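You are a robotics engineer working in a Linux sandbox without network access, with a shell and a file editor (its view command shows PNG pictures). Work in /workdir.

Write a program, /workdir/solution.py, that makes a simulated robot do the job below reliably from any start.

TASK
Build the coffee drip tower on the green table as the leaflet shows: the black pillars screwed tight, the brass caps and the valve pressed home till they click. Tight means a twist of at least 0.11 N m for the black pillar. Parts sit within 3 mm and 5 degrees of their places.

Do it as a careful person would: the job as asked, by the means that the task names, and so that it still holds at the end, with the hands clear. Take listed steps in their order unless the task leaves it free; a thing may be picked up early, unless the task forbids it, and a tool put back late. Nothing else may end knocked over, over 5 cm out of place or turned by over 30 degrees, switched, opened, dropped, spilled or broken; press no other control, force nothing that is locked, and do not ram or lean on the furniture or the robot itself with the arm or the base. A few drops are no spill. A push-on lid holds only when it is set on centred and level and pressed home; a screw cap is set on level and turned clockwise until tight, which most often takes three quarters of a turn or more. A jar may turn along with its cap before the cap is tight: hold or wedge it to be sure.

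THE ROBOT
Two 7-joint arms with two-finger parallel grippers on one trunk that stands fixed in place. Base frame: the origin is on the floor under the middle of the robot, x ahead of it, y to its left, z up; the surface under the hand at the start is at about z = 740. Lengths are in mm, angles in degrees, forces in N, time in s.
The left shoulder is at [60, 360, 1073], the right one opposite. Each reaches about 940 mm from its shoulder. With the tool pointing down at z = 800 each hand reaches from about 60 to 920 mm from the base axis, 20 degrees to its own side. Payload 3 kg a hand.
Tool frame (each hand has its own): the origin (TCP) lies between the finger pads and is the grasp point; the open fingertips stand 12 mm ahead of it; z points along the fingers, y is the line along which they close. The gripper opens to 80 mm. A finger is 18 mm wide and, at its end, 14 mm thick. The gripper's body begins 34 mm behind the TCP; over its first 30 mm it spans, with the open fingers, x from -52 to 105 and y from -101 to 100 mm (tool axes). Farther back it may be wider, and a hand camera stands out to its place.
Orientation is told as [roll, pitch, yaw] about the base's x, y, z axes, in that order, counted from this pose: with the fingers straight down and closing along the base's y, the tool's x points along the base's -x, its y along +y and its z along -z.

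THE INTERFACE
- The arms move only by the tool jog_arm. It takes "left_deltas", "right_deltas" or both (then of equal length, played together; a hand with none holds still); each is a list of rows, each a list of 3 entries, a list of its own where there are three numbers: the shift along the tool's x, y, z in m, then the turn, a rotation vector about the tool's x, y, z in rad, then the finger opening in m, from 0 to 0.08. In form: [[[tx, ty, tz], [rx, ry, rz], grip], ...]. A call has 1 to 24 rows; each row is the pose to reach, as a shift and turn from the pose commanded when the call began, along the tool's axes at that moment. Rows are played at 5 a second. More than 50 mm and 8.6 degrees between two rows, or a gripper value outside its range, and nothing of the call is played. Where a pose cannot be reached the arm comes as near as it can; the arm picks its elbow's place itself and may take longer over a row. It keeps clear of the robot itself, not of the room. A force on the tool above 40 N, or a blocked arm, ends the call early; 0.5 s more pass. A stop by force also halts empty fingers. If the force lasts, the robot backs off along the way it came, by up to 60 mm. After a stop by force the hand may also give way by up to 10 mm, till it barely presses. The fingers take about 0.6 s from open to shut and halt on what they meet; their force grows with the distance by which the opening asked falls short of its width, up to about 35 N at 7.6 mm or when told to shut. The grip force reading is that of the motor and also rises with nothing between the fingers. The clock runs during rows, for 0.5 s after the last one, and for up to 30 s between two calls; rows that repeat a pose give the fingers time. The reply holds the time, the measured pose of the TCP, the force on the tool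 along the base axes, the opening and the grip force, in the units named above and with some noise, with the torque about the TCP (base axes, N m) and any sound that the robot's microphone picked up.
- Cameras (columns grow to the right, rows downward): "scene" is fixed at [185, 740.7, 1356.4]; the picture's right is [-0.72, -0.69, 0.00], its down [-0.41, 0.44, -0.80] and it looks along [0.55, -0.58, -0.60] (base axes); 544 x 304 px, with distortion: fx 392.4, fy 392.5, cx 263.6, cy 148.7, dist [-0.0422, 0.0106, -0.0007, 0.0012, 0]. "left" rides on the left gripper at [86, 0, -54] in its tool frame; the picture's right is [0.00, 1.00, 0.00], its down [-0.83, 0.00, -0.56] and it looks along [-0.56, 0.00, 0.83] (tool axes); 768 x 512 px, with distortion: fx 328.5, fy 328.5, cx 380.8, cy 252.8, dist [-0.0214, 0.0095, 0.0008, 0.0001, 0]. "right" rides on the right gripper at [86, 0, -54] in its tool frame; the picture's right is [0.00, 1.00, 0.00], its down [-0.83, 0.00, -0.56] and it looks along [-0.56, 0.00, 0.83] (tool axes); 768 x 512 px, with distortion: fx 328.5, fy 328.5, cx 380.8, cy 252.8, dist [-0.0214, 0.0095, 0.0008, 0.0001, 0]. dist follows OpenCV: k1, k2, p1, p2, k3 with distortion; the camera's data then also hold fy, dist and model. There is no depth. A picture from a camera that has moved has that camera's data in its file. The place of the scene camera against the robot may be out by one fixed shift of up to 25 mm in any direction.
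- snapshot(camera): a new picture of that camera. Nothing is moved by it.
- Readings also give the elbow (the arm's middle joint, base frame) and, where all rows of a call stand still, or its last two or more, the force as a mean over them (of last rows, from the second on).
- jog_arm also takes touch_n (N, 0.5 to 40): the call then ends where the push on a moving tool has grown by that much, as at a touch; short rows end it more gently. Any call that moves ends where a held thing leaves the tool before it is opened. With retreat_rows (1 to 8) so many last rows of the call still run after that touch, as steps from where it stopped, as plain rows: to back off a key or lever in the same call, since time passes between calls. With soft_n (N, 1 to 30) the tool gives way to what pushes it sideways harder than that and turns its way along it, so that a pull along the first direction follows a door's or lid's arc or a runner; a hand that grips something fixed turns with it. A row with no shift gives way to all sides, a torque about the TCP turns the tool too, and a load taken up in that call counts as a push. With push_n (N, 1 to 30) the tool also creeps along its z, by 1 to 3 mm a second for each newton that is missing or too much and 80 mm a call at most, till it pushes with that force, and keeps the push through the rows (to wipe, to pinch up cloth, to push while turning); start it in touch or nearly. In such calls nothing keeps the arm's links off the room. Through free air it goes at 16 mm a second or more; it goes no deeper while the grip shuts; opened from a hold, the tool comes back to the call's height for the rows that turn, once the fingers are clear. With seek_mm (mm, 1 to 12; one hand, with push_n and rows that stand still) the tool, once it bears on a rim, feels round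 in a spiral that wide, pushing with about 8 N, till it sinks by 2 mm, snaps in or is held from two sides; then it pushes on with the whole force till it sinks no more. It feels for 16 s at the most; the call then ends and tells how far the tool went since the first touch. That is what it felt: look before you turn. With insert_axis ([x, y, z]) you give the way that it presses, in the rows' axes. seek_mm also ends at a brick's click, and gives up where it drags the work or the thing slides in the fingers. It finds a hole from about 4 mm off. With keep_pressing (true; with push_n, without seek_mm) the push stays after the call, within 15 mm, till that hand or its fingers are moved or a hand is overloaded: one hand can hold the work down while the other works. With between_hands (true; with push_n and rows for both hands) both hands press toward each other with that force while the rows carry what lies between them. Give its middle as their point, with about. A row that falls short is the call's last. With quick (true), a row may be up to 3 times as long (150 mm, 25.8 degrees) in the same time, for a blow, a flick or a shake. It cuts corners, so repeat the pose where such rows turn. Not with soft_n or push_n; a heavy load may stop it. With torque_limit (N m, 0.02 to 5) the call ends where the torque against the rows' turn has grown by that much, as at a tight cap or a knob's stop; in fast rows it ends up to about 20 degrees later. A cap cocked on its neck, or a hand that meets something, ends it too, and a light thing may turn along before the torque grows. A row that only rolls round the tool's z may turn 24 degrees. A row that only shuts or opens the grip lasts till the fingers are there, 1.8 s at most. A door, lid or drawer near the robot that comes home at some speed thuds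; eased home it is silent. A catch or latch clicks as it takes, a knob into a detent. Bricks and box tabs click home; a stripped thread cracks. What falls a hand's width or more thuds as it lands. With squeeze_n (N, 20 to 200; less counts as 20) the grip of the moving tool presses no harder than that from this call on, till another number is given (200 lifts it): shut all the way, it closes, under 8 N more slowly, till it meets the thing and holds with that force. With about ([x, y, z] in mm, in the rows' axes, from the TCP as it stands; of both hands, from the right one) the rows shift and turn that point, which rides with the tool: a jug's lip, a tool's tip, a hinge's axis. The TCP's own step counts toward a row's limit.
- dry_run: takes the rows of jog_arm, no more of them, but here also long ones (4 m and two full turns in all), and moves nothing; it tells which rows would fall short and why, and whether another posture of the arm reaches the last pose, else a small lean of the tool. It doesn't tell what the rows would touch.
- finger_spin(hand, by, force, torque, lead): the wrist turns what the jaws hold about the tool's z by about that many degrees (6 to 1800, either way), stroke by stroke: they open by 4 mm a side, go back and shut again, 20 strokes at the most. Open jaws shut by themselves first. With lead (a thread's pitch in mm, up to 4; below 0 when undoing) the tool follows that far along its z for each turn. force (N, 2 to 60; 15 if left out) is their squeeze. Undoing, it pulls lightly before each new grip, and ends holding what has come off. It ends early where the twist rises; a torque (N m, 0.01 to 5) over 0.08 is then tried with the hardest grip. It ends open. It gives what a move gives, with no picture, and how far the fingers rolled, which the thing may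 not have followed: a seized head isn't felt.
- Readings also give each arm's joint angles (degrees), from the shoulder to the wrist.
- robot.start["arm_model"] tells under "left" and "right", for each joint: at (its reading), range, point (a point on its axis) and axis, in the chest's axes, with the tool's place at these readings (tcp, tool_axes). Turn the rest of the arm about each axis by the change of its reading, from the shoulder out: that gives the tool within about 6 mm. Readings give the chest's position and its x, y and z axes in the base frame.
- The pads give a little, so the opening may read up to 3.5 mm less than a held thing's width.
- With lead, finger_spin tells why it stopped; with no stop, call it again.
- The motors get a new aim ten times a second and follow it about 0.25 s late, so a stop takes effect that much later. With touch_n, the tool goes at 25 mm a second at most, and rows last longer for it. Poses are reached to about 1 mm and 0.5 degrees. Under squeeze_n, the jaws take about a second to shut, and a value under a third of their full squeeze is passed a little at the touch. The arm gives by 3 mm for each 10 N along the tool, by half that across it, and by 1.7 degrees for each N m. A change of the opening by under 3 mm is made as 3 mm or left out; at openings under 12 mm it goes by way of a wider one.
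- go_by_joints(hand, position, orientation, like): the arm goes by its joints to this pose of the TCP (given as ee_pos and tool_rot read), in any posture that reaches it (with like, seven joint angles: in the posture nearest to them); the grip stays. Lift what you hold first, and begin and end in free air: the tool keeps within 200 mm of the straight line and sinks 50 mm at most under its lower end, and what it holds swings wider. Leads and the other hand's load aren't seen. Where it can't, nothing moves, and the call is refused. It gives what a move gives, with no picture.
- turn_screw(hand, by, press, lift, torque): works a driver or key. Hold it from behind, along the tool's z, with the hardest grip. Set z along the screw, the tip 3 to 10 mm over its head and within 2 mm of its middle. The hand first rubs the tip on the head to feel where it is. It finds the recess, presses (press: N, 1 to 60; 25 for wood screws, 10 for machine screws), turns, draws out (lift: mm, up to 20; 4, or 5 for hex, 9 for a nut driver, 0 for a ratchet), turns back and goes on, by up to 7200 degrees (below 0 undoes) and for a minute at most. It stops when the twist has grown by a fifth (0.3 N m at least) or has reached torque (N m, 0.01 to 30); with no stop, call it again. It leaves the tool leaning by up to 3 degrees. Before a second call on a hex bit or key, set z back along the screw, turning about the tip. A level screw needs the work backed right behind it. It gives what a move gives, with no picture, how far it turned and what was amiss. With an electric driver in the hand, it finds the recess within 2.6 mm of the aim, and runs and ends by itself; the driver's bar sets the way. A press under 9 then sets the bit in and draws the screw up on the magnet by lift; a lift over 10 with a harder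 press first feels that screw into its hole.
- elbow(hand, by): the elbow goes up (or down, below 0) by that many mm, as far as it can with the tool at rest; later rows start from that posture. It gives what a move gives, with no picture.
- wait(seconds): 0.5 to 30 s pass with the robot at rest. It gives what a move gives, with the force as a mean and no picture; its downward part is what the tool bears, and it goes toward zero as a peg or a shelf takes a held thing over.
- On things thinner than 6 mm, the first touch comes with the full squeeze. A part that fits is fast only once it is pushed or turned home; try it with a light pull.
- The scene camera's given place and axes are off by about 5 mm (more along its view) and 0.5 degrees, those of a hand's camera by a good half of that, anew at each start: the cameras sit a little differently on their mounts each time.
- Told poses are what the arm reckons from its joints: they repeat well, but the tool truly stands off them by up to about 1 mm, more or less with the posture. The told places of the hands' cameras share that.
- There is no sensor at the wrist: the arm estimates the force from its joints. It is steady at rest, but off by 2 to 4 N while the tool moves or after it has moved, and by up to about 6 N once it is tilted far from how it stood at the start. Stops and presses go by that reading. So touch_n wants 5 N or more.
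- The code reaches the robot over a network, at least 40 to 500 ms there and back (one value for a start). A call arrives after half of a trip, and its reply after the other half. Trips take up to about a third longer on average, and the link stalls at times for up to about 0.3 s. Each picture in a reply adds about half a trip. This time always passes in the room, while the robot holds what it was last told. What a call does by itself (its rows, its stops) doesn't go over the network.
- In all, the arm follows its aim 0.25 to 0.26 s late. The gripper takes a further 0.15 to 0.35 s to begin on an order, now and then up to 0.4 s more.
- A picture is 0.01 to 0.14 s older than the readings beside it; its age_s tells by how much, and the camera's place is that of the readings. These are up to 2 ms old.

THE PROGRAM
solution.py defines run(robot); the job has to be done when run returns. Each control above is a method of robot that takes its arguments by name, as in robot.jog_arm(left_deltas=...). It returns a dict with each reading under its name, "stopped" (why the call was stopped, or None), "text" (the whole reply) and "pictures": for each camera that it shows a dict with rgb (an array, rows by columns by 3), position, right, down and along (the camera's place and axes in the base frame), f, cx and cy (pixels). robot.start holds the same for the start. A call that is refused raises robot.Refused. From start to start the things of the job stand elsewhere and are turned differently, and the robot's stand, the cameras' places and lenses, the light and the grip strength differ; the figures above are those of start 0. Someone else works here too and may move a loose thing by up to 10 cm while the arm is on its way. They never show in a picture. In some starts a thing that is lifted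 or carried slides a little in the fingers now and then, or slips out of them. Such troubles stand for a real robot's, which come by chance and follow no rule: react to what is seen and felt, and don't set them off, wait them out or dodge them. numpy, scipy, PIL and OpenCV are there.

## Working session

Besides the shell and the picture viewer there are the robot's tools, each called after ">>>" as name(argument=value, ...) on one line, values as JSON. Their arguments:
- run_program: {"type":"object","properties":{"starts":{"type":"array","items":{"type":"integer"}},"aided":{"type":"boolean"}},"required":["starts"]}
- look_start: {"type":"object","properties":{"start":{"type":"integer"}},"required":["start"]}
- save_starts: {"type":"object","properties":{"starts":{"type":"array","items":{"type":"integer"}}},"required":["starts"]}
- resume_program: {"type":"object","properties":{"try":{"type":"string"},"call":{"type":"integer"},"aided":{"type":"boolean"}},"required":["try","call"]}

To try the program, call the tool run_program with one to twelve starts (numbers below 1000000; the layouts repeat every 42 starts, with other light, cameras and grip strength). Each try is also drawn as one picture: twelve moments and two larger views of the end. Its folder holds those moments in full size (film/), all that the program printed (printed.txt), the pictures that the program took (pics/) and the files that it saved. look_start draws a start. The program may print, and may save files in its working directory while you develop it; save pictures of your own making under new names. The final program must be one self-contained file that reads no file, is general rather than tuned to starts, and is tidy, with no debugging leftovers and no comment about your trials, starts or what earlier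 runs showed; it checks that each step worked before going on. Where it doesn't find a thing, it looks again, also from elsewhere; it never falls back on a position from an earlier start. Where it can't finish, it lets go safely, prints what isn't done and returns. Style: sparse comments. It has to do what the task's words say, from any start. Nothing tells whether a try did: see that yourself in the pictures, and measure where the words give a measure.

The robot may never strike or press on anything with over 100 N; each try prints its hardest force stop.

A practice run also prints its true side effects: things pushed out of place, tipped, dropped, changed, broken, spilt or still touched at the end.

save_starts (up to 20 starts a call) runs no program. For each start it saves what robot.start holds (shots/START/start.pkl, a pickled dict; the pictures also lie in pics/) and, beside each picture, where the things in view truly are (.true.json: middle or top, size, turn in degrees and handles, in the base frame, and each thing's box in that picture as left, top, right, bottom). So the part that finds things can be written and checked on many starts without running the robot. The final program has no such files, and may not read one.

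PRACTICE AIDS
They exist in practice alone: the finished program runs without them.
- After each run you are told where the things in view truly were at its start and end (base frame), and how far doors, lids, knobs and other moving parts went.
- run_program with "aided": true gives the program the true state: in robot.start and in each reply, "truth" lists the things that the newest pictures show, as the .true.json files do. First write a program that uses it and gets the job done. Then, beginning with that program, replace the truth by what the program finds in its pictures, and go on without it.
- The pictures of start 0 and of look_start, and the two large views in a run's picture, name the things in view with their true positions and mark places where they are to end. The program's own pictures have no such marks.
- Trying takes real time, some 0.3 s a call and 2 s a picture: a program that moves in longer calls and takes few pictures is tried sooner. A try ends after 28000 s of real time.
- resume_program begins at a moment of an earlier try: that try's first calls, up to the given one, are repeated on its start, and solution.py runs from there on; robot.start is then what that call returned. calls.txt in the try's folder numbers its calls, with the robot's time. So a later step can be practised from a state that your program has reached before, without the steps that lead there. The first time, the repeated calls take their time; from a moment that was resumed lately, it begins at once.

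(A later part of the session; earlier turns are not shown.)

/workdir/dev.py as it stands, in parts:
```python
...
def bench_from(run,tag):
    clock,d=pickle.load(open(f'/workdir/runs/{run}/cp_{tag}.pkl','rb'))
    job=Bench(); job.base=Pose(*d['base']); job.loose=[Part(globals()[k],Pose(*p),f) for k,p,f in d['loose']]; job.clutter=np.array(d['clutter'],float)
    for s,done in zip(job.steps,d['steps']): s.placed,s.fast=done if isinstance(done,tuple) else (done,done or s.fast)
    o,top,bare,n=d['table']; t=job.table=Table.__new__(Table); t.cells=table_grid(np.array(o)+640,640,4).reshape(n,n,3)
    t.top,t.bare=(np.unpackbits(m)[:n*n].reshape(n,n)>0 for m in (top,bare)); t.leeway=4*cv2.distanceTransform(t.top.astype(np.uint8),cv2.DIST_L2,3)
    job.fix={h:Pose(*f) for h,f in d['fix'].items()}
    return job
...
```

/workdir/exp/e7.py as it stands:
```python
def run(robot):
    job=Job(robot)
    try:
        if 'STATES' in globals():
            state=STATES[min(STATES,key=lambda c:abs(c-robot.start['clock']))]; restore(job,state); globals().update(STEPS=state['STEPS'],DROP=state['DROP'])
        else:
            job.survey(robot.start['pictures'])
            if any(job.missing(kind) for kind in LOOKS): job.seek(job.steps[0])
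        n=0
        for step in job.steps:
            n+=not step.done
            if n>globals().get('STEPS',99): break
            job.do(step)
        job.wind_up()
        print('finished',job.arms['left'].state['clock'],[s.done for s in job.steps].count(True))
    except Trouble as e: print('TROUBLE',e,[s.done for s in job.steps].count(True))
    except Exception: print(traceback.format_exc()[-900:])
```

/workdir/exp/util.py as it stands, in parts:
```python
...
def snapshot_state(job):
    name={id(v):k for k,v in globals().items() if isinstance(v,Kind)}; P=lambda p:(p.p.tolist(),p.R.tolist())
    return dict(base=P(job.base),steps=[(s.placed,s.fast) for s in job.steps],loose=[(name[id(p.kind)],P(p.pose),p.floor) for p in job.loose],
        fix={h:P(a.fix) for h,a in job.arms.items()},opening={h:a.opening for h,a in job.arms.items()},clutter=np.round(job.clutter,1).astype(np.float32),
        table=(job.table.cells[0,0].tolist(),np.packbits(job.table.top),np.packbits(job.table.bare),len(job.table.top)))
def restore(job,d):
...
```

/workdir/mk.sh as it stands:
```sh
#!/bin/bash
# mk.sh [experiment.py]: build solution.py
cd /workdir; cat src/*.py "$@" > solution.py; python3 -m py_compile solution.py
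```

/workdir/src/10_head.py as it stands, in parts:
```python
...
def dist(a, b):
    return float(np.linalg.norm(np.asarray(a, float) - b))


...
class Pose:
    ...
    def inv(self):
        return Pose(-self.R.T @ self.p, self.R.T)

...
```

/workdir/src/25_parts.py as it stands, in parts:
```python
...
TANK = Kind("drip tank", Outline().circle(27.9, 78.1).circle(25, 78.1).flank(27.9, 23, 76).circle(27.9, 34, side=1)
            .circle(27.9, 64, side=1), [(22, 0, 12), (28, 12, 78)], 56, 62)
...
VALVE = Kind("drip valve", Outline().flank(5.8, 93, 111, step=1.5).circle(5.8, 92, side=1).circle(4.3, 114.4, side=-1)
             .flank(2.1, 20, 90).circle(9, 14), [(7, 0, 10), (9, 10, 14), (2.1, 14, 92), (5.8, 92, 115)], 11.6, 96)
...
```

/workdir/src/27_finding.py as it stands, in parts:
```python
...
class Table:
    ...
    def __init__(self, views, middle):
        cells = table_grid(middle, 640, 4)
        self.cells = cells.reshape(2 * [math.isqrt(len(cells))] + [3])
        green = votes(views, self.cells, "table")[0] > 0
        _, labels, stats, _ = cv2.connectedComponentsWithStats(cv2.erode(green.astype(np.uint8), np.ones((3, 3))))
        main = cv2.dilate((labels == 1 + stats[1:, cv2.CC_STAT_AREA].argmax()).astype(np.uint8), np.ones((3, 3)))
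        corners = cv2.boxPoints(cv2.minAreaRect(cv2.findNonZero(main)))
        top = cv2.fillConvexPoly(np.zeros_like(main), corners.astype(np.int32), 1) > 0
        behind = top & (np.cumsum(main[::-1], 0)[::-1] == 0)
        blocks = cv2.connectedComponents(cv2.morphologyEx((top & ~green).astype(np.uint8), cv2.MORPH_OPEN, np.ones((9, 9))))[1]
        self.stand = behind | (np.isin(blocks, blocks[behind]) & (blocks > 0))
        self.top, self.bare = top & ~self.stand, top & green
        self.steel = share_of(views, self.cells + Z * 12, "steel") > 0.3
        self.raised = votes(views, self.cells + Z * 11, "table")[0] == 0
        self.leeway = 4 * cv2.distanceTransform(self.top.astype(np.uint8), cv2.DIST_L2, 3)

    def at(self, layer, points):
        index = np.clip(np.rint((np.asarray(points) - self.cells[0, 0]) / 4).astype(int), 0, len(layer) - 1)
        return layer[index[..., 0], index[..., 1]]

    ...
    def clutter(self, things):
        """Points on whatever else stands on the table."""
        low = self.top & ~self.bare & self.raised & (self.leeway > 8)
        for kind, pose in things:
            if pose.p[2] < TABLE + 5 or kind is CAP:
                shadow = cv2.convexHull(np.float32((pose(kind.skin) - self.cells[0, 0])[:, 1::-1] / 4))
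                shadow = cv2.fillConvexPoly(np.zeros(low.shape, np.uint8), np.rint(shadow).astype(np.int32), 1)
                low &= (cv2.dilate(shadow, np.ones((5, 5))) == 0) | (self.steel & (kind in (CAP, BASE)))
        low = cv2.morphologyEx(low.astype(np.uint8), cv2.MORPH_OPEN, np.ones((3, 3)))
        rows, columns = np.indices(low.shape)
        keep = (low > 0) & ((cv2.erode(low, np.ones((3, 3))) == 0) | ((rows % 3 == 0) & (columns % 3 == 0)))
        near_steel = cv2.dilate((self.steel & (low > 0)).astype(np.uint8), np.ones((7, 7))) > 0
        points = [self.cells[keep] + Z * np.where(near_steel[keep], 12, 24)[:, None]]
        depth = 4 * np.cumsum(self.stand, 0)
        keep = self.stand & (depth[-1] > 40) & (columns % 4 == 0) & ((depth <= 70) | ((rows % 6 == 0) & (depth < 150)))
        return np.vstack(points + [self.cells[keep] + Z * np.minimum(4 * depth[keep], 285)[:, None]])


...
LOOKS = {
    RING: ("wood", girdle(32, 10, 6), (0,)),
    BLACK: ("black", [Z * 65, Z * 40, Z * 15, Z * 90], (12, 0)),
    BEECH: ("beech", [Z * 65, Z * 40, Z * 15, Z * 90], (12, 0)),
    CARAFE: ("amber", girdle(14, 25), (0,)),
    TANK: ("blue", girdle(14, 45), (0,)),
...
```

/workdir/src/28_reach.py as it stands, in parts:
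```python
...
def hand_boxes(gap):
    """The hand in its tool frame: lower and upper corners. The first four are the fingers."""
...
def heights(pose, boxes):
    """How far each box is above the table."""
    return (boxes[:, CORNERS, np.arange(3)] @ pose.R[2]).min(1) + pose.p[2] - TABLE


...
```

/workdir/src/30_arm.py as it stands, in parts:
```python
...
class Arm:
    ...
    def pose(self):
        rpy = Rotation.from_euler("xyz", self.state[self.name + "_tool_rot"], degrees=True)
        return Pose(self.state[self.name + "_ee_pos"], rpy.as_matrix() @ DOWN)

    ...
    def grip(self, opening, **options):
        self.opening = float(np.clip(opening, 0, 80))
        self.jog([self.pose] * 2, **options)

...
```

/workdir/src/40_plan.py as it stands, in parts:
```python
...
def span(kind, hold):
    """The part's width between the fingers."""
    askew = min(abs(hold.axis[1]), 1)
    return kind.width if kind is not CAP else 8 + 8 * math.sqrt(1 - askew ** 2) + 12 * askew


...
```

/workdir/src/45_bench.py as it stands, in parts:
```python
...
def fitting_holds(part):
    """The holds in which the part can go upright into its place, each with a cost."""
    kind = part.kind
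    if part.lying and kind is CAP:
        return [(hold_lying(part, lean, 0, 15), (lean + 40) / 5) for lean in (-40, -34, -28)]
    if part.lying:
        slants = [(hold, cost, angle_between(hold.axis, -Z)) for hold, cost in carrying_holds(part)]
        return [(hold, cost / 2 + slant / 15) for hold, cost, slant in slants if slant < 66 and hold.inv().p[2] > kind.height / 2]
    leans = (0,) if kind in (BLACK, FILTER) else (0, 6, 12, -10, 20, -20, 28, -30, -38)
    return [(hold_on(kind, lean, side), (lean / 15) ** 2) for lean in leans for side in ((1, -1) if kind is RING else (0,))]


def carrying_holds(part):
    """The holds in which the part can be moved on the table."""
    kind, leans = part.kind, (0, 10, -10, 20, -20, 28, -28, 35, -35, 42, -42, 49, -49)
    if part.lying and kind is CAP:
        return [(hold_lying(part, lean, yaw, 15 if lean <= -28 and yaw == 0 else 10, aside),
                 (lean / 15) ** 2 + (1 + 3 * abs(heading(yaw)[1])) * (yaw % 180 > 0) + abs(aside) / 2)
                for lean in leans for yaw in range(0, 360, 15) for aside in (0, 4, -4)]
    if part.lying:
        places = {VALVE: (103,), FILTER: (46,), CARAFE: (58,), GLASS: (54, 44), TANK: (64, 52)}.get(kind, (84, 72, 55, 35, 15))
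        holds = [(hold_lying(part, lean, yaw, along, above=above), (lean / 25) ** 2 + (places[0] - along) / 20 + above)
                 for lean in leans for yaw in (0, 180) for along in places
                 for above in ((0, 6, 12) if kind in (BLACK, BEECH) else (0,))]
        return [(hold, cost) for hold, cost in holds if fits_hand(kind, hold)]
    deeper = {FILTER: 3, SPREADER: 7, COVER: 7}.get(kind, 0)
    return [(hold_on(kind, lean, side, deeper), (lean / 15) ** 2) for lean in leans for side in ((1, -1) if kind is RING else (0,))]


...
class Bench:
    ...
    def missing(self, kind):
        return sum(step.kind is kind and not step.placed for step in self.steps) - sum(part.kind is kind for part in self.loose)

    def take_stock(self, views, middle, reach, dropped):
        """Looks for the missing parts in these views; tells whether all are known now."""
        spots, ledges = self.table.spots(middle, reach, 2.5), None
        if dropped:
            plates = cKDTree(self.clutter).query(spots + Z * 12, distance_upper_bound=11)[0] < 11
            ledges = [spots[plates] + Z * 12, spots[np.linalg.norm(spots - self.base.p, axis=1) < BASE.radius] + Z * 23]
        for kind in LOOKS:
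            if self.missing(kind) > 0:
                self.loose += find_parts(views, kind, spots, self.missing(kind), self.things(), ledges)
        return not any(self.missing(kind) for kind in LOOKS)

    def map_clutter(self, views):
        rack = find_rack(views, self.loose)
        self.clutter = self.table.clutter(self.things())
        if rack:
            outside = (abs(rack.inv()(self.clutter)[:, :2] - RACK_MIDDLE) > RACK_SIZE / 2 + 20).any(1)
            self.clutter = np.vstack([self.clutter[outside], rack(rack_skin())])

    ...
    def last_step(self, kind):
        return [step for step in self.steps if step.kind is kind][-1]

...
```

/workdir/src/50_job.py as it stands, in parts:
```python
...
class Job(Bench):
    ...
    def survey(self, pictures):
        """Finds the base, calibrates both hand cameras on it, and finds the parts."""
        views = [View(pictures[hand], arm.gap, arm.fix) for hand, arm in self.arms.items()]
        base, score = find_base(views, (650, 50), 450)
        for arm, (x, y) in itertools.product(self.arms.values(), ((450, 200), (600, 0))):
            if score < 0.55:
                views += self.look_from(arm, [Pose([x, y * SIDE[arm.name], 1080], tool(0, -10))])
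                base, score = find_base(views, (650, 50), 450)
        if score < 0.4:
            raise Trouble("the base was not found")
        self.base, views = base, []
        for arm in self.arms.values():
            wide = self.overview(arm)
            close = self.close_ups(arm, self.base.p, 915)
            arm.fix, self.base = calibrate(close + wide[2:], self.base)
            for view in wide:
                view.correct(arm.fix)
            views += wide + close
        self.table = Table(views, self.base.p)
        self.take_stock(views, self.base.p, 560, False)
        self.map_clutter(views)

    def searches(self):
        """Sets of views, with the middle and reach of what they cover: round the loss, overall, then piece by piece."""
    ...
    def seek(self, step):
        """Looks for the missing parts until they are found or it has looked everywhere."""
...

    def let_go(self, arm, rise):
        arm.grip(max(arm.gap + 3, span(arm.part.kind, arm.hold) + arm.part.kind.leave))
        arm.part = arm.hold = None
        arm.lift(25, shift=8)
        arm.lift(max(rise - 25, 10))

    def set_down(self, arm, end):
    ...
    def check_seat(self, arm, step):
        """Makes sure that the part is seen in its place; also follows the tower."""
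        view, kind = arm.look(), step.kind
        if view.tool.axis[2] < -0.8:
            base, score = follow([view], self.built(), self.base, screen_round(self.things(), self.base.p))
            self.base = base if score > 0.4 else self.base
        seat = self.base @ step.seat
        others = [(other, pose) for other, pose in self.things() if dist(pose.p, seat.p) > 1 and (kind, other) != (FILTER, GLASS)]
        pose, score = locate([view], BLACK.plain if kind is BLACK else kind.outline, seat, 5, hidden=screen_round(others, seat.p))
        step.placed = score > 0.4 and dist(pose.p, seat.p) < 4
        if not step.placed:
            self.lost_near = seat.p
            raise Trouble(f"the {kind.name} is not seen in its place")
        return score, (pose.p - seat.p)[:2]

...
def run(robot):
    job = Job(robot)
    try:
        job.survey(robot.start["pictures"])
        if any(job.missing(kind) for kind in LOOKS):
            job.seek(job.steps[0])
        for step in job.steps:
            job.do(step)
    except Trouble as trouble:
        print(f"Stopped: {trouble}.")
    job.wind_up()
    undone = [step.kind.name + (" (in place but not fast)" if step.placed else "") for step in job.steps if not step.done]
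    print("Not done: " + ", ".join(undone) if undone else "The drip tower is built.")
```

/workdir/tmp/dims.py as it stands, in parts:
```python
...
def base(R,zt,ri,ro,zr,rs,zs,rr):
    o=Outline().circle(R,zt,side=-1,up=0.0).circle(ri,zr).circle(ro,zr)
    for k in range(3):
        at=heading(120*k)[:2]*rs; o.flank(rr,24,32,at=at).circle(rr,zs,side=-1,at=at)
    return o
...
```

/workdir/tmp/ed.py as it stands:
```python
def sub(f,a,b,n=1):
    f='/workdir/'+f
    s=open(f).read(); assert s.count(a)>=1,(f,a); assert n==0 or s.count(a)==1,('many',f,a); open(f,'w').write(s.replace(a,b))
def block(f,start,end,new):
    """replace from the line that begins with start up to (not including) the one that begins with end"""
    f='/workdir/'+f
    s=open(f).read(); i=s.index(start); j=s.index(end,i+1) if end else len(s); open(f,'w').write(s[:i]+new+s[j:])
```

```bash
cd /workdir; ls runs/028_start34/pics | grep -E '^5[4-8].*png' | tr '\n' ' '; cat mont.py; python3 mont.py tmp/m.png 2 1 0 runs/028_start34/pics/563_left.png runs/028_start34/pics/571_left.png runs/028_start34/pics/574_left.png runs/028_start34/pics/576_left.png
```

```text
541_left.png 543_left.png 545_left.png 552_left.png 562_right.png 569_right.png 576_right.png 578_right.png import cv2, numpy as np, sys, glob, os
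# usage: mont.py out cols scale flip files...
out,cols,sc,flip=sys.argv[1],int(sys.argv[2]),float(sys.argv[3]),int(sys.argv[4])
ims=[]
for f in sys.argv[5:]:
    im=cv2.imread(f)
    if flip: im=np.ascontiguousarray(im[::-1,::-1])
    im=cv2.resize(im,None,fx=sc,fy=sc,interpolation=cv2.INTER_AREA if sc<1 else cv2.INTER_CUBIC)
    cv2.putText(im,os.path.basename(f)[:-4],(4,16),0,0.5,(0,0,255),1); ims.append(im)
H=max(i.shape[0] for i in ims);W=max(i.shape[1] for i in ims)
ims=[cv2.copyMakeBorder(i,0,H-i.shape[0],0,W-i.shape[1],0) for i in ims]
while len(ims)%cols: ims.append(np.zeros_like(ims[0]))
cv2.imwrite(out,np.vstack([np.hstack(ims[i:i+cols]) for i in range(0,len(ims),cols)]))[ WARN:0@0.010] global loadsave.cpp:275 findDecoder imread_('runs/028_start34/pics/563_left.png'): can't open/read file: check file path/integrity
Traceback (most recent call last):
  File "/workdir/mont.py", line 8, in <module>
    im=cv2.resize(im,None,fx=sc,fy=sc,interpolation=cv2.INTER_AREA if sc<1 else cv2.INTER_CUBIC)
cv2.error: OpenCV(4.12.0) /io/opencv/modules/imgproc/src/resize.cpp:4208: error: (-215:Assertion failed) !ssize.empty() in function 'resize'
```

View /workdir/tmp/m.png

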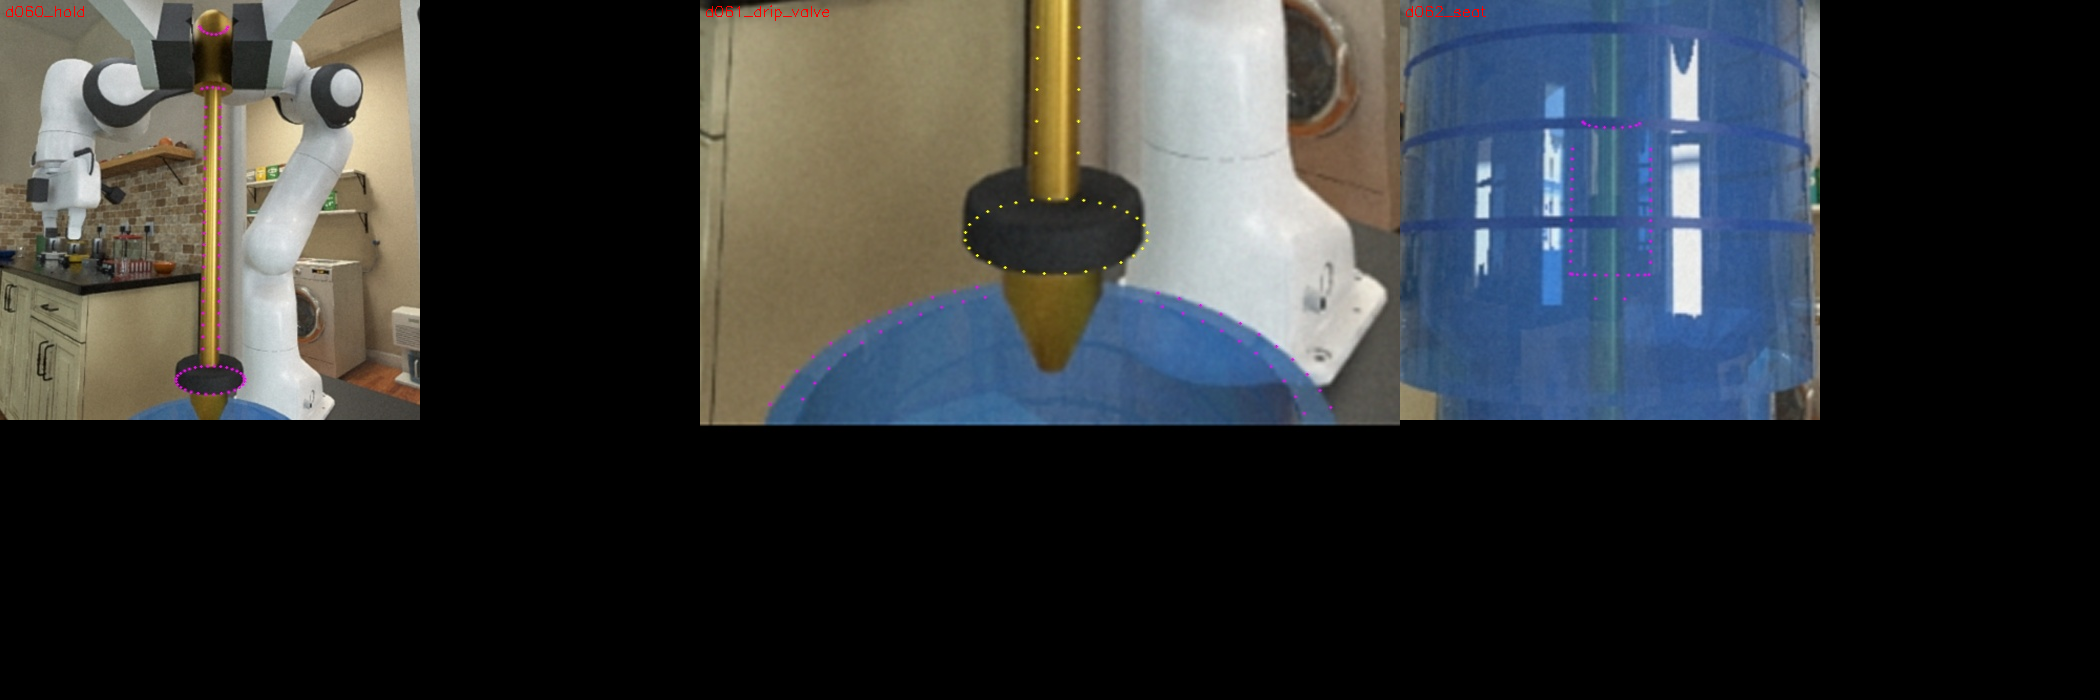

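```bash
cd /workdir; ls runs/028_start34/pics/*.png | xargs -n1 basename | tr '\n' ' ' | cut -c1-1500; echo; grep -n snapshot runs/028_start34/calls.txt | awk '{print $1,$2}' | tail -50 | tr '\n' ' '
```

```text
181_left.png 193_left.png 196_left.png 198_left.png 200_left.png 207_left.png 217_right.png 224_right.png 231_right.png 233_right.png 246_right.png 248_right.png 250_right.png 253_left.png 261_left.png 268_left.png 271_right.png 285_right.png 287_right.png 289_right.png 291_right.png 298_right.png 305_right.png 308_right.png 320_right.png 322_right.png 324_right.png 326_right.png 333_right.png 341_right.png 343_right.png 350_right.png 357_right.png 359_right.png 367_right.png 374_right.png 377_left.png 389_left.png 391_left.png 393_left.png 397_right.png 404_right.png 411_right.png 413_right.png 425_right.png 428_right.png 430_right.png 434_left.png 442_left.png 450_left.png 455_right.png 471_left.png 479_left.png 488_left.png 492_right.png 507_right.png 515_right.png 524_right.png 527_left.png 539_left.png 541_left.png 543_left.png 545_left.png 552_left.png 562_right.png 569_right.png 576_right.png 578_right.png 590_right.png 592_right.png 594_right.png 599_left.png 607_left.png 615_left.png 618_left.png 620_left.png 622_left.png 624_left.png 626_left.png 628_left.png 630_left.png 633_right.png 635_right.png 638_right.png 640_right.png 643_left.png 645_left.png 647_left.png 649_left.png 651_left.png 653_left.png 655_left.png 657_left.png 659_left.png 666_left.png 668_left.png 671_left.png 

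395:395 1135.2 403:403 1149.6 411:411 1163.1 415:415 1177.9 431:431 1213.4 439:439 1228.1 447:447 1240.5 451:451 1253.2 466:466 1279.1 474:474 1294.5 482:482 1307.7 485:485 1317.1 497:497 1335.5 499:499 1339.0 501:501 1342.6 503:503 1352.5 510:510 1364.7 519:519 1382.7 526:526 1394.8 533:533 1407.2 535:535 1413.2 547:547 1430.2 549:549 1433.6 551:551 1437.2 555:555 1453.1 563:563 1466.9 571:571 1483.5 574:574 1490.9 576:576 1494.1 578:578 1497.7 580:580 1506.5 582:582 1508.7 584:584 1511.1 586:586 1513.7 589:589 1519.4 591:591 1521.6 593:593 1524.0 595:595 1526.6 598:598 1548.1 600:600 1552.1 602:602 1555.5 604:604 1559.1 606:606 1567.7 608:608 1571.5 610:610 1574.8 612:612 1578.4 614:614 1587.0 621:621 1598.1 623:623 1601.3 625:625 1604.9 
```

```bash
cd /workdir; python3 mont.py tmp/m.png 2 1 1 runs/028_start34/pics/{607,615,618,620}_left.png
```

```text
(no output)
```

View /workdir/tmp/m.png

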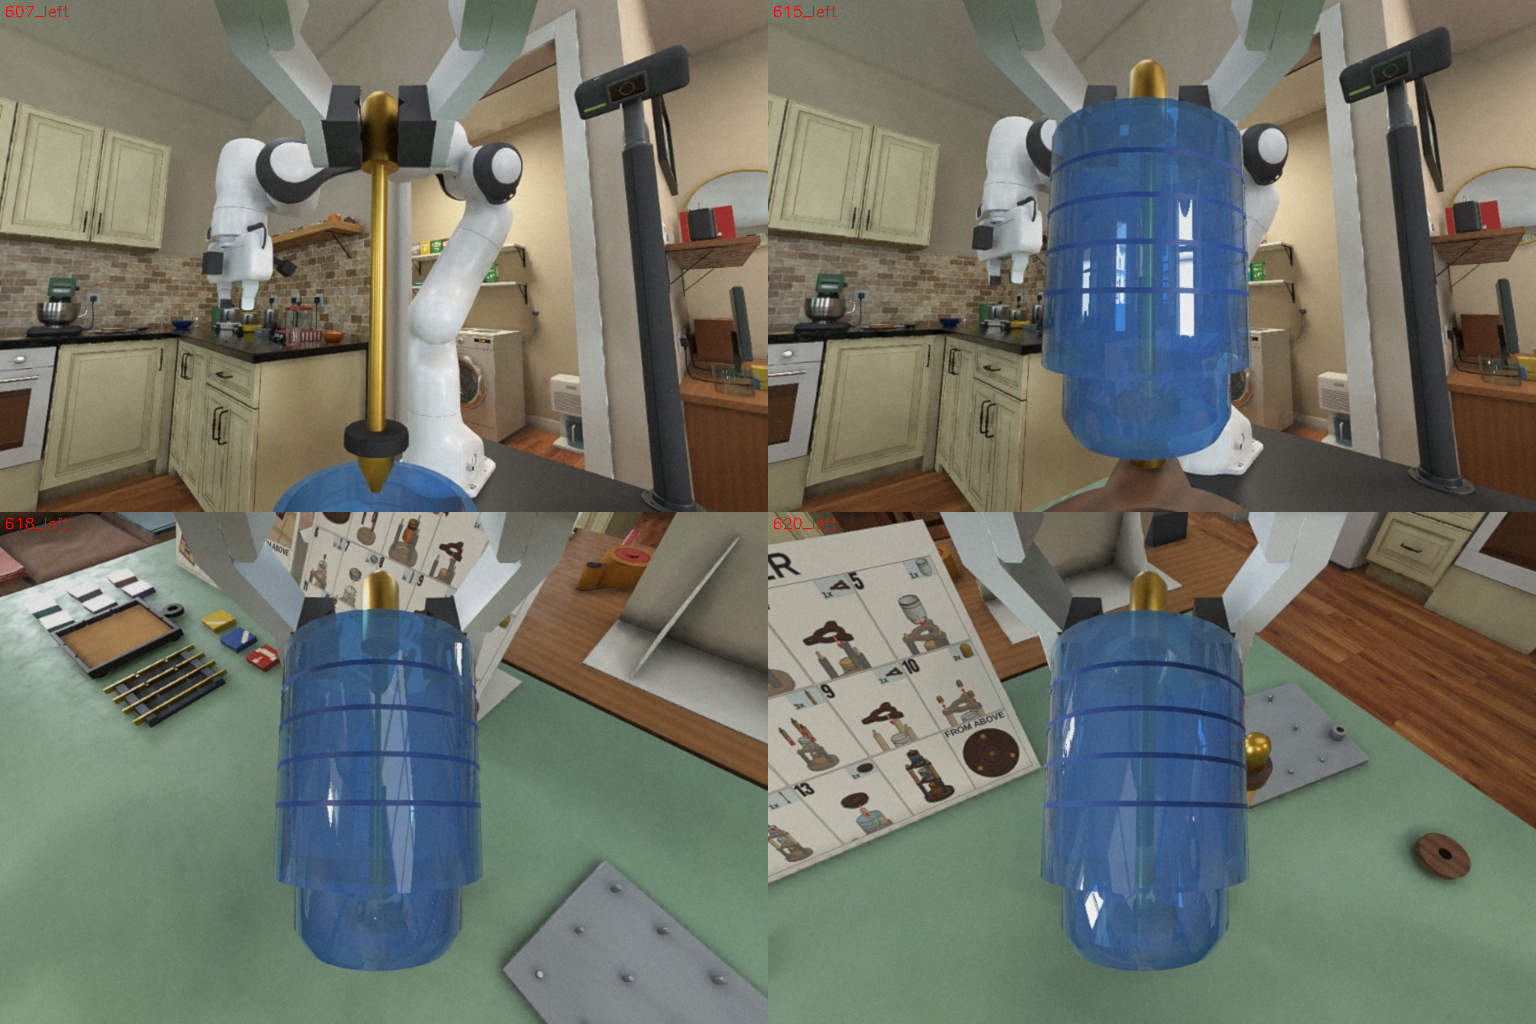

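```bash
cd /workdir; for r in 023_start0 023_start37 024_start17 024_start34 024_start35 028_start34; do echo $r; grep -B3 -h -E "heard: snap" runs/$r/log.txt | grep -E "jog_arm|inserted" | cut -c1-130; done
```

```text
023_start0
    [jog_arm right 861s] touch z 999.4 F [ 0.3 -0.9  1.6] gap 14.9
  inserted: short 3.2
    [jog_arm right 865s] heard: snap | touch z 996.2 F [-1.7 -1.4  2.8] gap 14.9
023_start37
024_start17
    [jog_arm left 922s] touch z 999.8 F [ 1.2 -3.8  2.1] gap 15.0
  inserted: short 1.5
    [jog_arm left 925s] heard: snap | touch z 995.5 F [ 1.8 -2.3  4.6] gap 15.0
    [jog_arm left 1003s] touch z 1001.0 F [ 1.6 -2.9  2.5] gap 14.6
  inserted: short 2.1
    [jog_arm left 1007s] heard: snap | touch z 996.3 F [ 3.6 -3.1  4.6] gap 14.6
    [jog_arm right 1074s] touch z 1000.4 F [ 0.4 -2.7  1.2] gap 14.6
  inserted: short 1.7
    [jog_arm right 1077s] heard: snap | touch z 996.3 F [-0.2 -2.1  1.6] gap 14.6
    [jog_arm right 1150s] touch z 1066.3 F [ 0.6 -2.5  1. ] gap 10.9
  inserted: short 2.6
    [jog_arm right 1154s] heard: snap | touch z 1064.3 F [ 0.8 -2.1  2.2] gap 11.2
024_start34
    [jog_arm right 912s] touch z 1000.8 F [ 0.7 -0.3  4.6] gap 14.5
  inserted: short 2.4
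    [jog_arm right 916s] heard: snap | touch z 996.9 F [ 0.4 -1.2  3.6] gap 14.5
    [jog_arm left 991s] touch z 1000.5 F [-1.   0.7  1.3] gap 14.5
  inserted: short 1.6
    [jog_arm left 994s] heard: snap | touch z 996.1 F [0.9 1.2 0.4] gap 14.3
    [jog_arm right 1056s] touch z 1000.6 F [1.7 0.7 1.6] gap 14.7
  inserted: short 2.4
    [jog_arm right 1059s] heard: snap | touch z 995.1 F [ 1.3 -0.7  4. ] gap 14.3
    [jog_arm right 1125s] touch z 1065.5 F [ 0.8  0.4 -0.5] gap 11.2
  inserted: short 3.0
    [jog_arm right 1129s] heard: snap | touch z 1064.0 F [ 0.2 -0.3 -1.5] gap 11.2
024_start35
    [jog_arm left 919s] touch z 999.6 F [-3.5  1.8  2.7] gap 14.5
  inserted: short 1.3
    [jog_arm left 922s] heard: snap | touch z 996.3 F [-2.2  1.8  5. ] gap 14.5
    [jog_arm left 1061s] touch z 999.8 F [-2.1  1.5  4.9] gap 14.6
  inserted: short 1.9
    [jog_arm left 1064s] heard: snap | touch z 996.3 F [-1.3  1.7  4. ] gap 14.5
    [jog_arm right 1124s] touch z 999.8 F [-2.4  3.   0.1] gap 14.5
  inserted: short 1.7
    [jog_arm right 1128s] heard: snap | touch z 995.9 F [-1.4  2.2  2.6] gap 14.5
    [jog_arm right 1198s] touch z 1066.2 F [ 0.8  1.9 -0.5] gap 11.1
  inserted: short 2.7
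    [jog_arm right 1201s] heard: snap | touch z 1063.8 F [0.1 2.2 0.8] gap 11.4
028_start34
    [jog_arm left 1156s] touch z 999.9 F [-0.6  0.4  2.3] gap 14.7
  inserted: short 1.7
    [jog_arm left 1159s] heard: snap | touch z 996.1 F [-0.2  0.   2.8] gap 14.5
    [jog_arm left 1234s] touch z 1000.5 F [-0.8  0.   1. ] gap 14.5
  inserted: short 1.5
    [jog_arm left 1237s] heard: snap | touch z 996.2 F [ 1.  -0.1  1. ] gap 14.3
    [jog_arm right 1300s] touch z 1000.7 F [1.4 0.1 1.9] gap 14.3
  inserted: short 2.6
    [jog_arm right 1304s] heard: snap | touch z 995.2 F [2.1 0.8 5.3] gap 14.5
    [jog_arm left 1476s] touch z 1060.4 F [ 0.8 -0.1  2.2] gap 11.0
  inserted: short 0.3
    [jog_arm left 1480s] heard: snap | touch z 1048.8 F [0.9 1.  1.1] gap 10.8
```

```bash
cd /workdir; cat > tmp/p1.py <<'EOF'
exec(open('/workdir/tmp/ed.py').read())
sub('src/50_job.py','''    def let_go(self, arm, rise):
        arm.grip(max(arm.gap + 3, span(arm.part.kind, arm.hold) + arm.part.kind.leave))
''','''    def let_go(self, arm, rise):
        """Opens and lifts clear; fingertips that have sunk into the tank open too little to catch it from inside."""
        kind = arm.part.kind
        in_tank = kind is VALVE and 280 < heights(arm.pose, hand_boxes(arm.gap)).min() < self.last_step(TANK).seat.p[2] + TANK.height + 2
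        arm.grip(max(arm.gap + 3, span(kind, arm.hold) + kind.leave * (not in_tank)))
''')
sub('src/45_bench.py','''        return [(hold, cost / 2 + slant / 15) for hold, cost, slant in slants if slant < 66 and hold.inv().p[2] > kind.height / 2]''',
'''        return [(hold, cost / 2 + slant / 15) for hold, cost, slant in slants
                if slant < (56 if kind is VALVE else 66) and hold.inv().p[2] > kind.height / 2]''')
sub('src/45_bench.py','VALVE: (103,)','VALVE: (105,)')
sub('src/27_finding.py','''        points = [self.cells[keep] + Z * np.where''','''        self.taken = (low > 0) & ~near_steel
        points = [self.cells[keep] + Z * np.where''')
sub('src/27_finding.py','''        self.leeway = 4 * cv2''','''        self.taken = np.zeros_like(top)
        self.leeway = 4 * cv2''')
sub('src/45_bench.py','''        if dropped:
            plates =''','''        if dropped:
            spots = spots[~self.table.at(self.table.taken, spots)]
            plates =''')
sub('src/50_job.py','''        self.take_stock(views, self.base.p, 560, False)
        self.map_clutter(views)
''','''        complete = self.take_stock(views, self.base.p, 560, False)
        self.map_clutter(views)
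        if not complete:
            any(self.take_stock(*search, False) for search in self.searches())
            self.map_clutter(views)
''')
sub('src/50_job.py','''        if any(job.missing(kind) for kind in LOOKS):
            job.seek(job.steps[0])
''','')
sub('src/50_job.py','kind.outline, seat, 5, hidden','kind.outline, seat, 6, hidden')
sub('src/50_job.py','score > 0.4 and dist(pose.p, seat.p) < 4','score > 0.4 and dist(pose.p, seat.p) < 5')
sub('exp/e7.py','''            if any(job.missing(kind) for kind in LOOKS): job.seek(job.steps[0])
''','')
sub('exp/util.py',"len(job.table.top)))","len(job.table.top)),taken=np.packbits(job.table.taken))")
sub('exp/util.py',"t.leeway=4*","t.taken=np.unpackbits(d['taken'])[:n*n].reshape(n,n)>0 if 'taken' in d else t.top&False; t.leeway=4*")
EOF
python3 tmp/p1.py; cat tmp/t3.py; cat tmp/t5.py; sed -n 1,200p dev.py | head -60
```

```text
exec(open('/workdir/dev.py').read())
from truth import truth
CNT={BLACK:3,BEECH:3,RING:2,CAP:3}; ims=[]
for s in map(int,sys.argv[2:]):
    V,b=survey_views(f'022_start{s}'); T=truth(s); t=time.time(); tb=Table(V,b.p); things=[(BASE,b)]; out=[]
    spots=tb.spots(b.p,560,2.5)
    for kind in LOOKS:
        n=CNT.get(kind,1); F=find_parts(V,kind,spots,n+1,things); o=[]
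        things+=[(p.kind,p.pose) for p in F[:n]]
        for p in F:
            tt=[x for x in T if kind.name.split()[-1] in x['name'] and kind.name.split()[0] in x['name']]
            cs=[np.array(x['centre'][:2])-(14.5*heading(x['yaw']+90)[:2] if kind is RING else 0) for x in tt]
            es=[dist(p.middle[:2],q) for q in cs]; e=min(es,default=-1)
            txt='%.2f:%s'%(p.score,'%.1f'%e if 0<=e<6 else '(%d,%d)'%tuple(p.middle[:2]-b.p[:2]))
            if kind is CAP: txt+=' f%d'%p.floor
            o.append(txt)
        out.append(kind.name.split()[-1 if kind not in(BLACK,BEECH) else 0]+' '+' '.join(o)+(' MISSING' if len(F)<n else ' EXTRA' if len(F)>n else ''))
    pickle.dump((b.p,b.R,[(k.name,p.p,p.R) for k,p in things[1:]],tb.__dict__),open(f'tmp/lay{s}.pkl','wb')); C=tb.clutter(things); print(s,'%.0fs'%(time.time()-t),len(C),' | '.join(out))
    im,g,n=ortho(V,b.p)
    P=lambda p:(int(260-(p[1]-b.p[1])/2),int(260-(p[0]-b.p[0])/2))
    for c in C: cv2.circle(im,P(c),0,(0,255,255) if c[2]<753 else (0,0,255) if c[2]<765 else (255,0,0),-1)
    for k,p in things:
        for c in p(k.skin): cv2.circle(im,P(c),0,(255,0,255),-1)
    ims.append(im)
sheet(ims,5,f'/workdir/tmp/{sys.argv[1]}.png')
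exec(open('/workdir/dev.py').read())
K={k.name:k for k in LOOKS}
def bench(s):
    bp,bR,th,tb=pickle.load(open(f'tmp/lay{s}.pkl','rb')); B=Bench(); B.base=Pose(bp,bR); B.table=Table.__new__(Table); B.table.__dict__=tb
    B.loose=[Part(K[n],Pose(p,R),p[2] if n!='brass cap' else (740 if p[2]<755 else 751)) for n,p,R in th]; B.map_clutter(survey_views(f'022_start{s}')[0]); return B
D=lambda g:'%.0f/%.0f'%(wrap(bearing(g.R[:,1])-90),np.degrees(np.arcsin(-g.R[2,0])))
def txt(t,final):
    return '%s %s%.0f %s%s'%(t.part.kind.name.split()[-1 if 'pillar' not in t.part.kind.name else 0],t.hand[0],t.cost,D(t.start@t.hold.inv()),'' if final else ' >(%d,%d)'%tuple(t.end.p[:2]))
if __name__=='__main__':
  for s in map(int,sys.argv[1:]):
    B=bench(s); out=[]; t1=time.time()
    for i,step in enumerate(B.steps[1:]):
        try:
            for _ in range(9):
                t,final=B.plan(step)
                if not final or t.cost>12: out.append('%d:'%(i+1)+txt(t,final))
                B.loose.remove(t.part)
                if final: break
                B.loose.append(Part(t.part.kind,t.end))
        except Trouble as e: out.append('!!! '+str(e)+str([np.round(p.middle-B.base.p) for p in B.loose if p.kind is step.kind]))
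        step.done=True
    print(s,'%.0fs'%(time.time()-t1),' | '.join(out),flush=True)
import glob,json,os,sys,pickle,time
sys.path.append("/workdir")
exec(''.join(open(f).read() for f in sorted(glob.glob('/workdir/src/*.py'))))
np.set_printoptions(precision=2,suppress=True,linewidth=170)
def fix_of(c): return Pose(c[:3],Rotation.from_rotvec(c[3:]).as_matrix())
def load(f,fix=None,gap=80):
    f=f[:-4] if f.endswith('.png') else f
    d=json.load(open(f+'.json')); d['rgb']=cv2.imread(f+'.png')[...,::-1]
    v=View(d,gap,fix or Pose(np.zeros(3))); v.name=f; return v
def L0(run,n):
    f=glob.glob(f'/workdir/runs/{run}_start0/pics/{n}_*.png')[0]; h='left' if 'left' in f else 'right'
    return load(f,fix_of(np.load(f'/workdir/tmp/cal0_{h}.npy')))
def show(view,outline,pose,size=360,hidden=None,pad=12,text=''):
    _,px,n=trace(view,outline,pose,hidden)
    if not len(px): px=view.project(pose.p[None])
    c=(px.min(0)+px.max(0))/2; w=(px.max(0)-px.min(0)).max()+2*pad; s=size/w
    M=np.array([[-s,0,size/2+s*c[0]],[0,-s,size/2+s*c[1]]])
    im=cv2.warpAffine(np.ascontiguousarray(view.rgb[...,::-1]),M,(size,size),flags=cv2.INTER_CUBIC)
    for p in px@M[:,:2].T+M[:,2]: cv2.circle(im,(int(p[0]*8),int(p[1]*8)),8,(255,0,255),-1,cv2.LINE_AA,3)
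    cv2.putText(im,text,(3,12),0,0.42,(0,0,255),1)
    return im
def sheet(ims,cols,out='/workdir/tmp/m.png'):
    ims=list(ims); H=max(i.shape[0] for i in ims);W=max(i.shape[1] for i in ims)
    ims=[cv2.copyMakeBorder(i,0,H-i.shape[0],0,W-i.shape[1],0) for i in ims]
    while len(ims)%cols: ims.append(np.zeros_like(ims[0]))
    cv2.imwrite(out,np.vstack([np.hstack(ims[i:i+cols]) for i in range(0,len(ims),cols)]))
def survey_views(run):
    clock,st=pickle.load(open(f'/workdir/runs/{run}/cp_00.pkl','rb'))
    fs=sorted(f for f in glob.glob(f'/workdir/runs/{run}/pics/*.png') if 'scene' not in f)
    return [load(f,Pose(*st['fix']['left' if 'left' in f else 'right'])) for f in fs],Pose(*st['base'])
def ortho(views,middle,reach=520,step=2,z=TABLE):
    g=table_grid(middle,reach,step); g[:,2]=z; n=int(len(g)**.5)
    st=[]
    for v in views:
        px=v.project(g); c=v.pick(v.rgb,px).astype(np.float32); c[~v.sees(px)]=np.nan; st.append(c)
    import warnings
    with warnings.catch_warnings():
        warnings.simplefilter('ignore'); m=np.nan_to_num(np.nanmedian(st,0))
    return np.ascontiguousarray(m.reshape(n,n,3)[::-1,::-1,::-1].astype(np.uint8)),g,n
def bench_from(run,tag):
    clock,d=pickle.load(open(f'/workdir/runs/{run}/cp_{tag}.pkl','rb'))
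    job=Bench(); job.base=Pose(*d['base']); job.loose=[Part(globals()[k],Pose(*p),f) for k,p,f in d['loose']]; job.clutter=np.array(d['clutter'],float)
    for s,done in zip(job.steps,d['steps']): s.placed,s.fast=done if isinstance(done,tuple) else (done,done or s.fast)
    o,top,bare,n=d['table']; t=job.table=Table.__new__(Table); t.cells=table_grid(np.array(o)+640,640,4).reshape(n,n,3)
    t.top,t.bare=(np.unpackbits(m)[:n*n].reshape(n,n)>0 for m in (top,bare)); t.leeway=4*cv2.distanceTransform(t.top.astype(np.uint8),cv2.DIST_L2,3)
    job.fix={h:Pose(*f) for h,f in d['fix'].items()}
    return job
def pic(run,n,job,gap=80):
    f=glob.glob(f'/workdir/runs/{run}/pics/{n:03d}_*.png')[0]
    return load(f,job.fix['left' if 'left' in f else 'right'],gap)
```

```bash
cd /workdir; cat > tmp/p1.py <<'EOF'
exec(open('/workdir/tmp/ed.py').read())
sub('src/50_job.py','''        kind = arm.part.kind
        in_tank = kind is VALVE and 280 < heights(arm.pose, hand_boxes(arm.gap)).min() < self.last_step(TANK).seat.p[2] + TANK.height + 2
''','''        kind, rim = arm.part.kind, self.last_step(TANK).seat.p[2] + TANK.height
        in_tank = kind is VALVE and rim - 30 < heights(arm.pose, hand_boxes(arm.gap)).min() < rim + 2
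''')
sub('tmp/t5.py','step.done=True','step.placed=step.fast=True')
sub('dev.py',"t.leeway=4*","t.taken=np.unpackbits(d['taken'])[:n*n].reshape(n,n)>0 if 'taken' in d else t.top&False; t.leeway=4*")
EOF
python3 tmp/p1.py; (python3 tmp/t3.py a 10 17 14 35 34 > tmp/a.txt 2>&1 & python3 tmp/t3.py b 37 4 15 24 30 > tmp/b.txt 2>&1; wait); cat tmp/a.txt tmp/b.txt;  (python3 tmp/t5.py 10 17 14 35 34 > tmp/a.txt 2>&1 & python3 tmp/t5.py 37 4 15 24 30 > tmp/b.txt 2>&1; wait); cat tmp/a.txt tmp/b.txt
```

```text
10 30s 1741 ring 0.84:0.8 0.83:0.7 | black 0.83:0.4 0.74:1.0 0.74:0.5 | beech 0.80:0.6 0.79:0.3 0.68:1.2 | carafe 0.67:0.9 | tank 0.61:0.3 | cover 0.83:1.0 | filter 0.60:0.9 | spreader 0.63:0.4 | glass 0.51:1.3 | valve 0.75:(-3,-350) | cap 0.79:0.7 f740 0.76:(-93,-361) f740 0.73:0.6 f740
17 22s 1788 ring 0.83:1.1 0.82:0.9 | black 0.82:0.2 0.70:0.1 0.69:0.1 | beech 0.78:0.2 0.78:0.2 0.77:0.0 | carafe 0.67:0.3 | tank 0.60:0.8 | cover 0.84:0.5 | filter 0.71:0.4 | spreader 0.64:0.4 | glass 0.52:0.8 | valve 0.72:(-28,-343) | cap 0.70:0.7 f740 0.66:0.5 f740 0.48:(116,-323) f740
14 31s 1803 ring 0.82:1.4 0.76:3.0 | black 0.74:1.4 0.73:1.1 0.71:1.1 | beech 0.78:1.3 0.77:1.5 0.69:1.3 | carafe 0.72:2.6 | tank 0.58:1.4 | cover 0.76:0.9 | filter 0.70:1.2 | spreader 0.64:1.9 | glass 0.54:2.1 | valve 0.71:(-35,-310) | cap 0.77:(-3,-108) f740 0.77:1.8 f740 0.74:0.4 f740
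35 28s 1784 ring 0.85:0.8 0.77:0.3 | black 0.79:0.8 0.74:0.5 0.71:1.0 | beech 0.80:0.7 0.78:0.7 0.77:1.2 | carafe 0.73:1.4 | tank 0.63:1.1 | cover 0.86:1.1 | filter 0.73:0.7 | spreader 0.63:1.2 | glass 0.54:1.2 | valve 0.78:(-41,-296) | cap 0.84:0.4 f740 0.76:(-62,-348) f740 0.72:1.7 f740
34 33s 1787 ring 0.83:0.6 0.82:0.4 | black 0.82:0.4 0.81:0.5 0.78:0.6 | beech 0.78:1.0 0.76:0.9 0.69:0.9 | carafe 0.76:0.8 | tank 0.62:1.3 | cover 0.84:1.0 | filter 0.73:1.2 | spreader 0.63:0.8 | glass 0.51:0.5 | valve 0.71:(16,-347) | cap 0.82:1.3 f740 0.76:(-23,-216) f740 0.62:0.8 f740
37 32s 1719 ring 0.80:1.4 0.63:1.5 | black 0.70:1.1 0.59:0.4 0.59:0.9 | beech 0.71:0.6 0.70:0.5 0.65:0.6 | carafe 0.69:0.7 | tank 0.61:0.6 | cover 0.76:0.5 | filter 0.65:1.0 | spreader 0.58:2.2 | glass 0.54:0.8 | valve 0.58:(-22,-290) | cap 0.70:1.4 f751 0.68:(-128,-245) f740 0.66:1.0 f740
4 23s 1817 ring 0.83:0.7 0.79:0.6 | black 0.76:0.8 0.72:1.1 0.67:0.8 | beech 0.74:1.0 0.74:1.2 0.72:0.4 | carafe 0.75:0.2 | tank 0.65:0.5 | cover 0.83:0.3 | filter 0.71:1.8 | spreader 0.64:1.5 0.36:(-60,540) EXTRA | glass 0.55:0.9 | valve 0.72:(-127,-292) | cap 0.79:1.3 f740 0.75:(112,-128) f740 0.75:0.7 f740
15 31s 1788 ring 0.76:1.3 0.74:1.0 | black 0.74:1.3 0.68:1.7 0.65:1.4 | beech 0.75:0.9 0.70:1.3 0.70:1.4 | carafe 0.73:1.0 | tank 0.59:0.9 | cover 0.83:1.1 | filter 0.68:0.9 | spreader 0.60:2.0 | glass 0.54:0.5 | valve 0.63:(-91,-313) | cap 0.76:(-119,-83) f740 0.70:1.3 f740 0.69:1.2 f740
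24 30s 1805 ring 0.83:0.6 0.83:0.6 | black 0.80:0.2 0.76:0.3 0.67:0.4 | beech 0.79:0.4 0.78:0.2 0.74:0.6 | carafe 0.76:1.4 | tank 0.63:1.4 | cover 0.85:1.4 | filter 0.75:1.0 | spreader 0.63:0.2 | glass 0.45:0.8 | valve 0.68:(-32,-318) | cap 0.82:0.7 f740 0.78:0.3 f740 0.64:(-44,-386) f740
30 34s 1714 ring 0.83:0.2 0.78:0.3 | black 0.76:0.3 0.76:0.2 0.71:0.3 | beech 0.77:0.5 0.77:0.5 0.72:0.4 | carafe 0.66:0.8 | tank 0.66:0.8 | cover 0.86:0.0 | filter 0.73:0.4 | spreader 0.63:0.3 | glass 0.54:0.9 | valve 0.72:(-34,-309) | cap 0.80:0.5 f740 0.76:0.8 f740 0.69:(110,-285) f740
10 29s 1:cap l26 167/-28 >(421,-295) | 3:black r4 1/-0 >(520,-120) | 3:beech r4 60/-0 >(400,209) | 3:spreader r20 -165/-35 >(400,-60) | 7:beech r3 60/-0 >(520,-90) | 7:filter r22 165/-42 >(430,-180) | 14:cap l13 154/-34 | 15:cap r13 -75/-28
17 32s 1:cover r8 30/10 >(490,290) | 13:cap l12 171/-34 | 14:cap r20 -3/-10 >(391,75) | 15:cap r20 59/20 >(404,71)
14 32s 1:spreader l14 -180/-20 >(460,-101) | 2:black r5 66/-0 >(460,48) | 3:cap l26 -71/10 >(485,-259) | 14:cap r15 -178/-40 | 15:cap r18 -139/-34
35 36s 1:cover l8 -45/10 >(400,-229) | 13:cap r16 73/10 >(391,305) | 14:cap r16 -85/-20 >(395,139) | 15:cap r21 -72/-20 >(395,122)
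34 38s 1:cover l7 -15/-0 >(400,-289) | 2:cap r17 90/-10 >(404,-28) | 14:cap r13 -10/0 >(390,190) | 15:cap r23 -18/-10 >(400,60)
37 27s 1:cap r20 34/-10 >(404,-29) | 7:filter r10 15/20 >(400,339) | 14:cap l14 167/-40 | 15:cap l15 46/0 >(390,-170)
4 28s 7:filter r10 30/20 >(400,309) | 14:cap r13 22/0 >(395,318)
15 41s 1:cover l8 15/-10 >(400,90) | 3:cap r18 70/-10 >(661,-144) | 7:filter l18 -15/28 >(670,390) | 14:cap r16 66/0 >(395,261) | 14:cap l12 60/-28 | 15:cap r21 -6/-10 >(700,-159)
24 37s 1:cover l9 -30/10 >(400,-300) | 8:beech r4 45/-0 >(400,299) | 8:beech r3 60/-0 >(430,119) | 8:spreader r16 -180/-30 | 13:cap r13 -104/-40 | 14:cap r15 61/-10 >(390,89) | 15:cap r19 -18/-0 >(390,89)
30 53s 1:cover l12 165/-20 >(430,-150) | 7:beech r4 60/-0 >(400,239) | 7:beech r4 60/-0 >(430,119) | 7:filter r28 -180/-49 >(520,-210) | 8:beech r3 -15/-0 >(520,0) | 13:cap r17 11/0 >(480,239) | 14:cap r18 0/0 >(430,129) | 15:cap r26 -176/-28 >(430,109)
```

```bash
cd /workdir; ./mk.sh exp/util.py exp/hooks.py exp/e7.py
```

```text
(no output)
```

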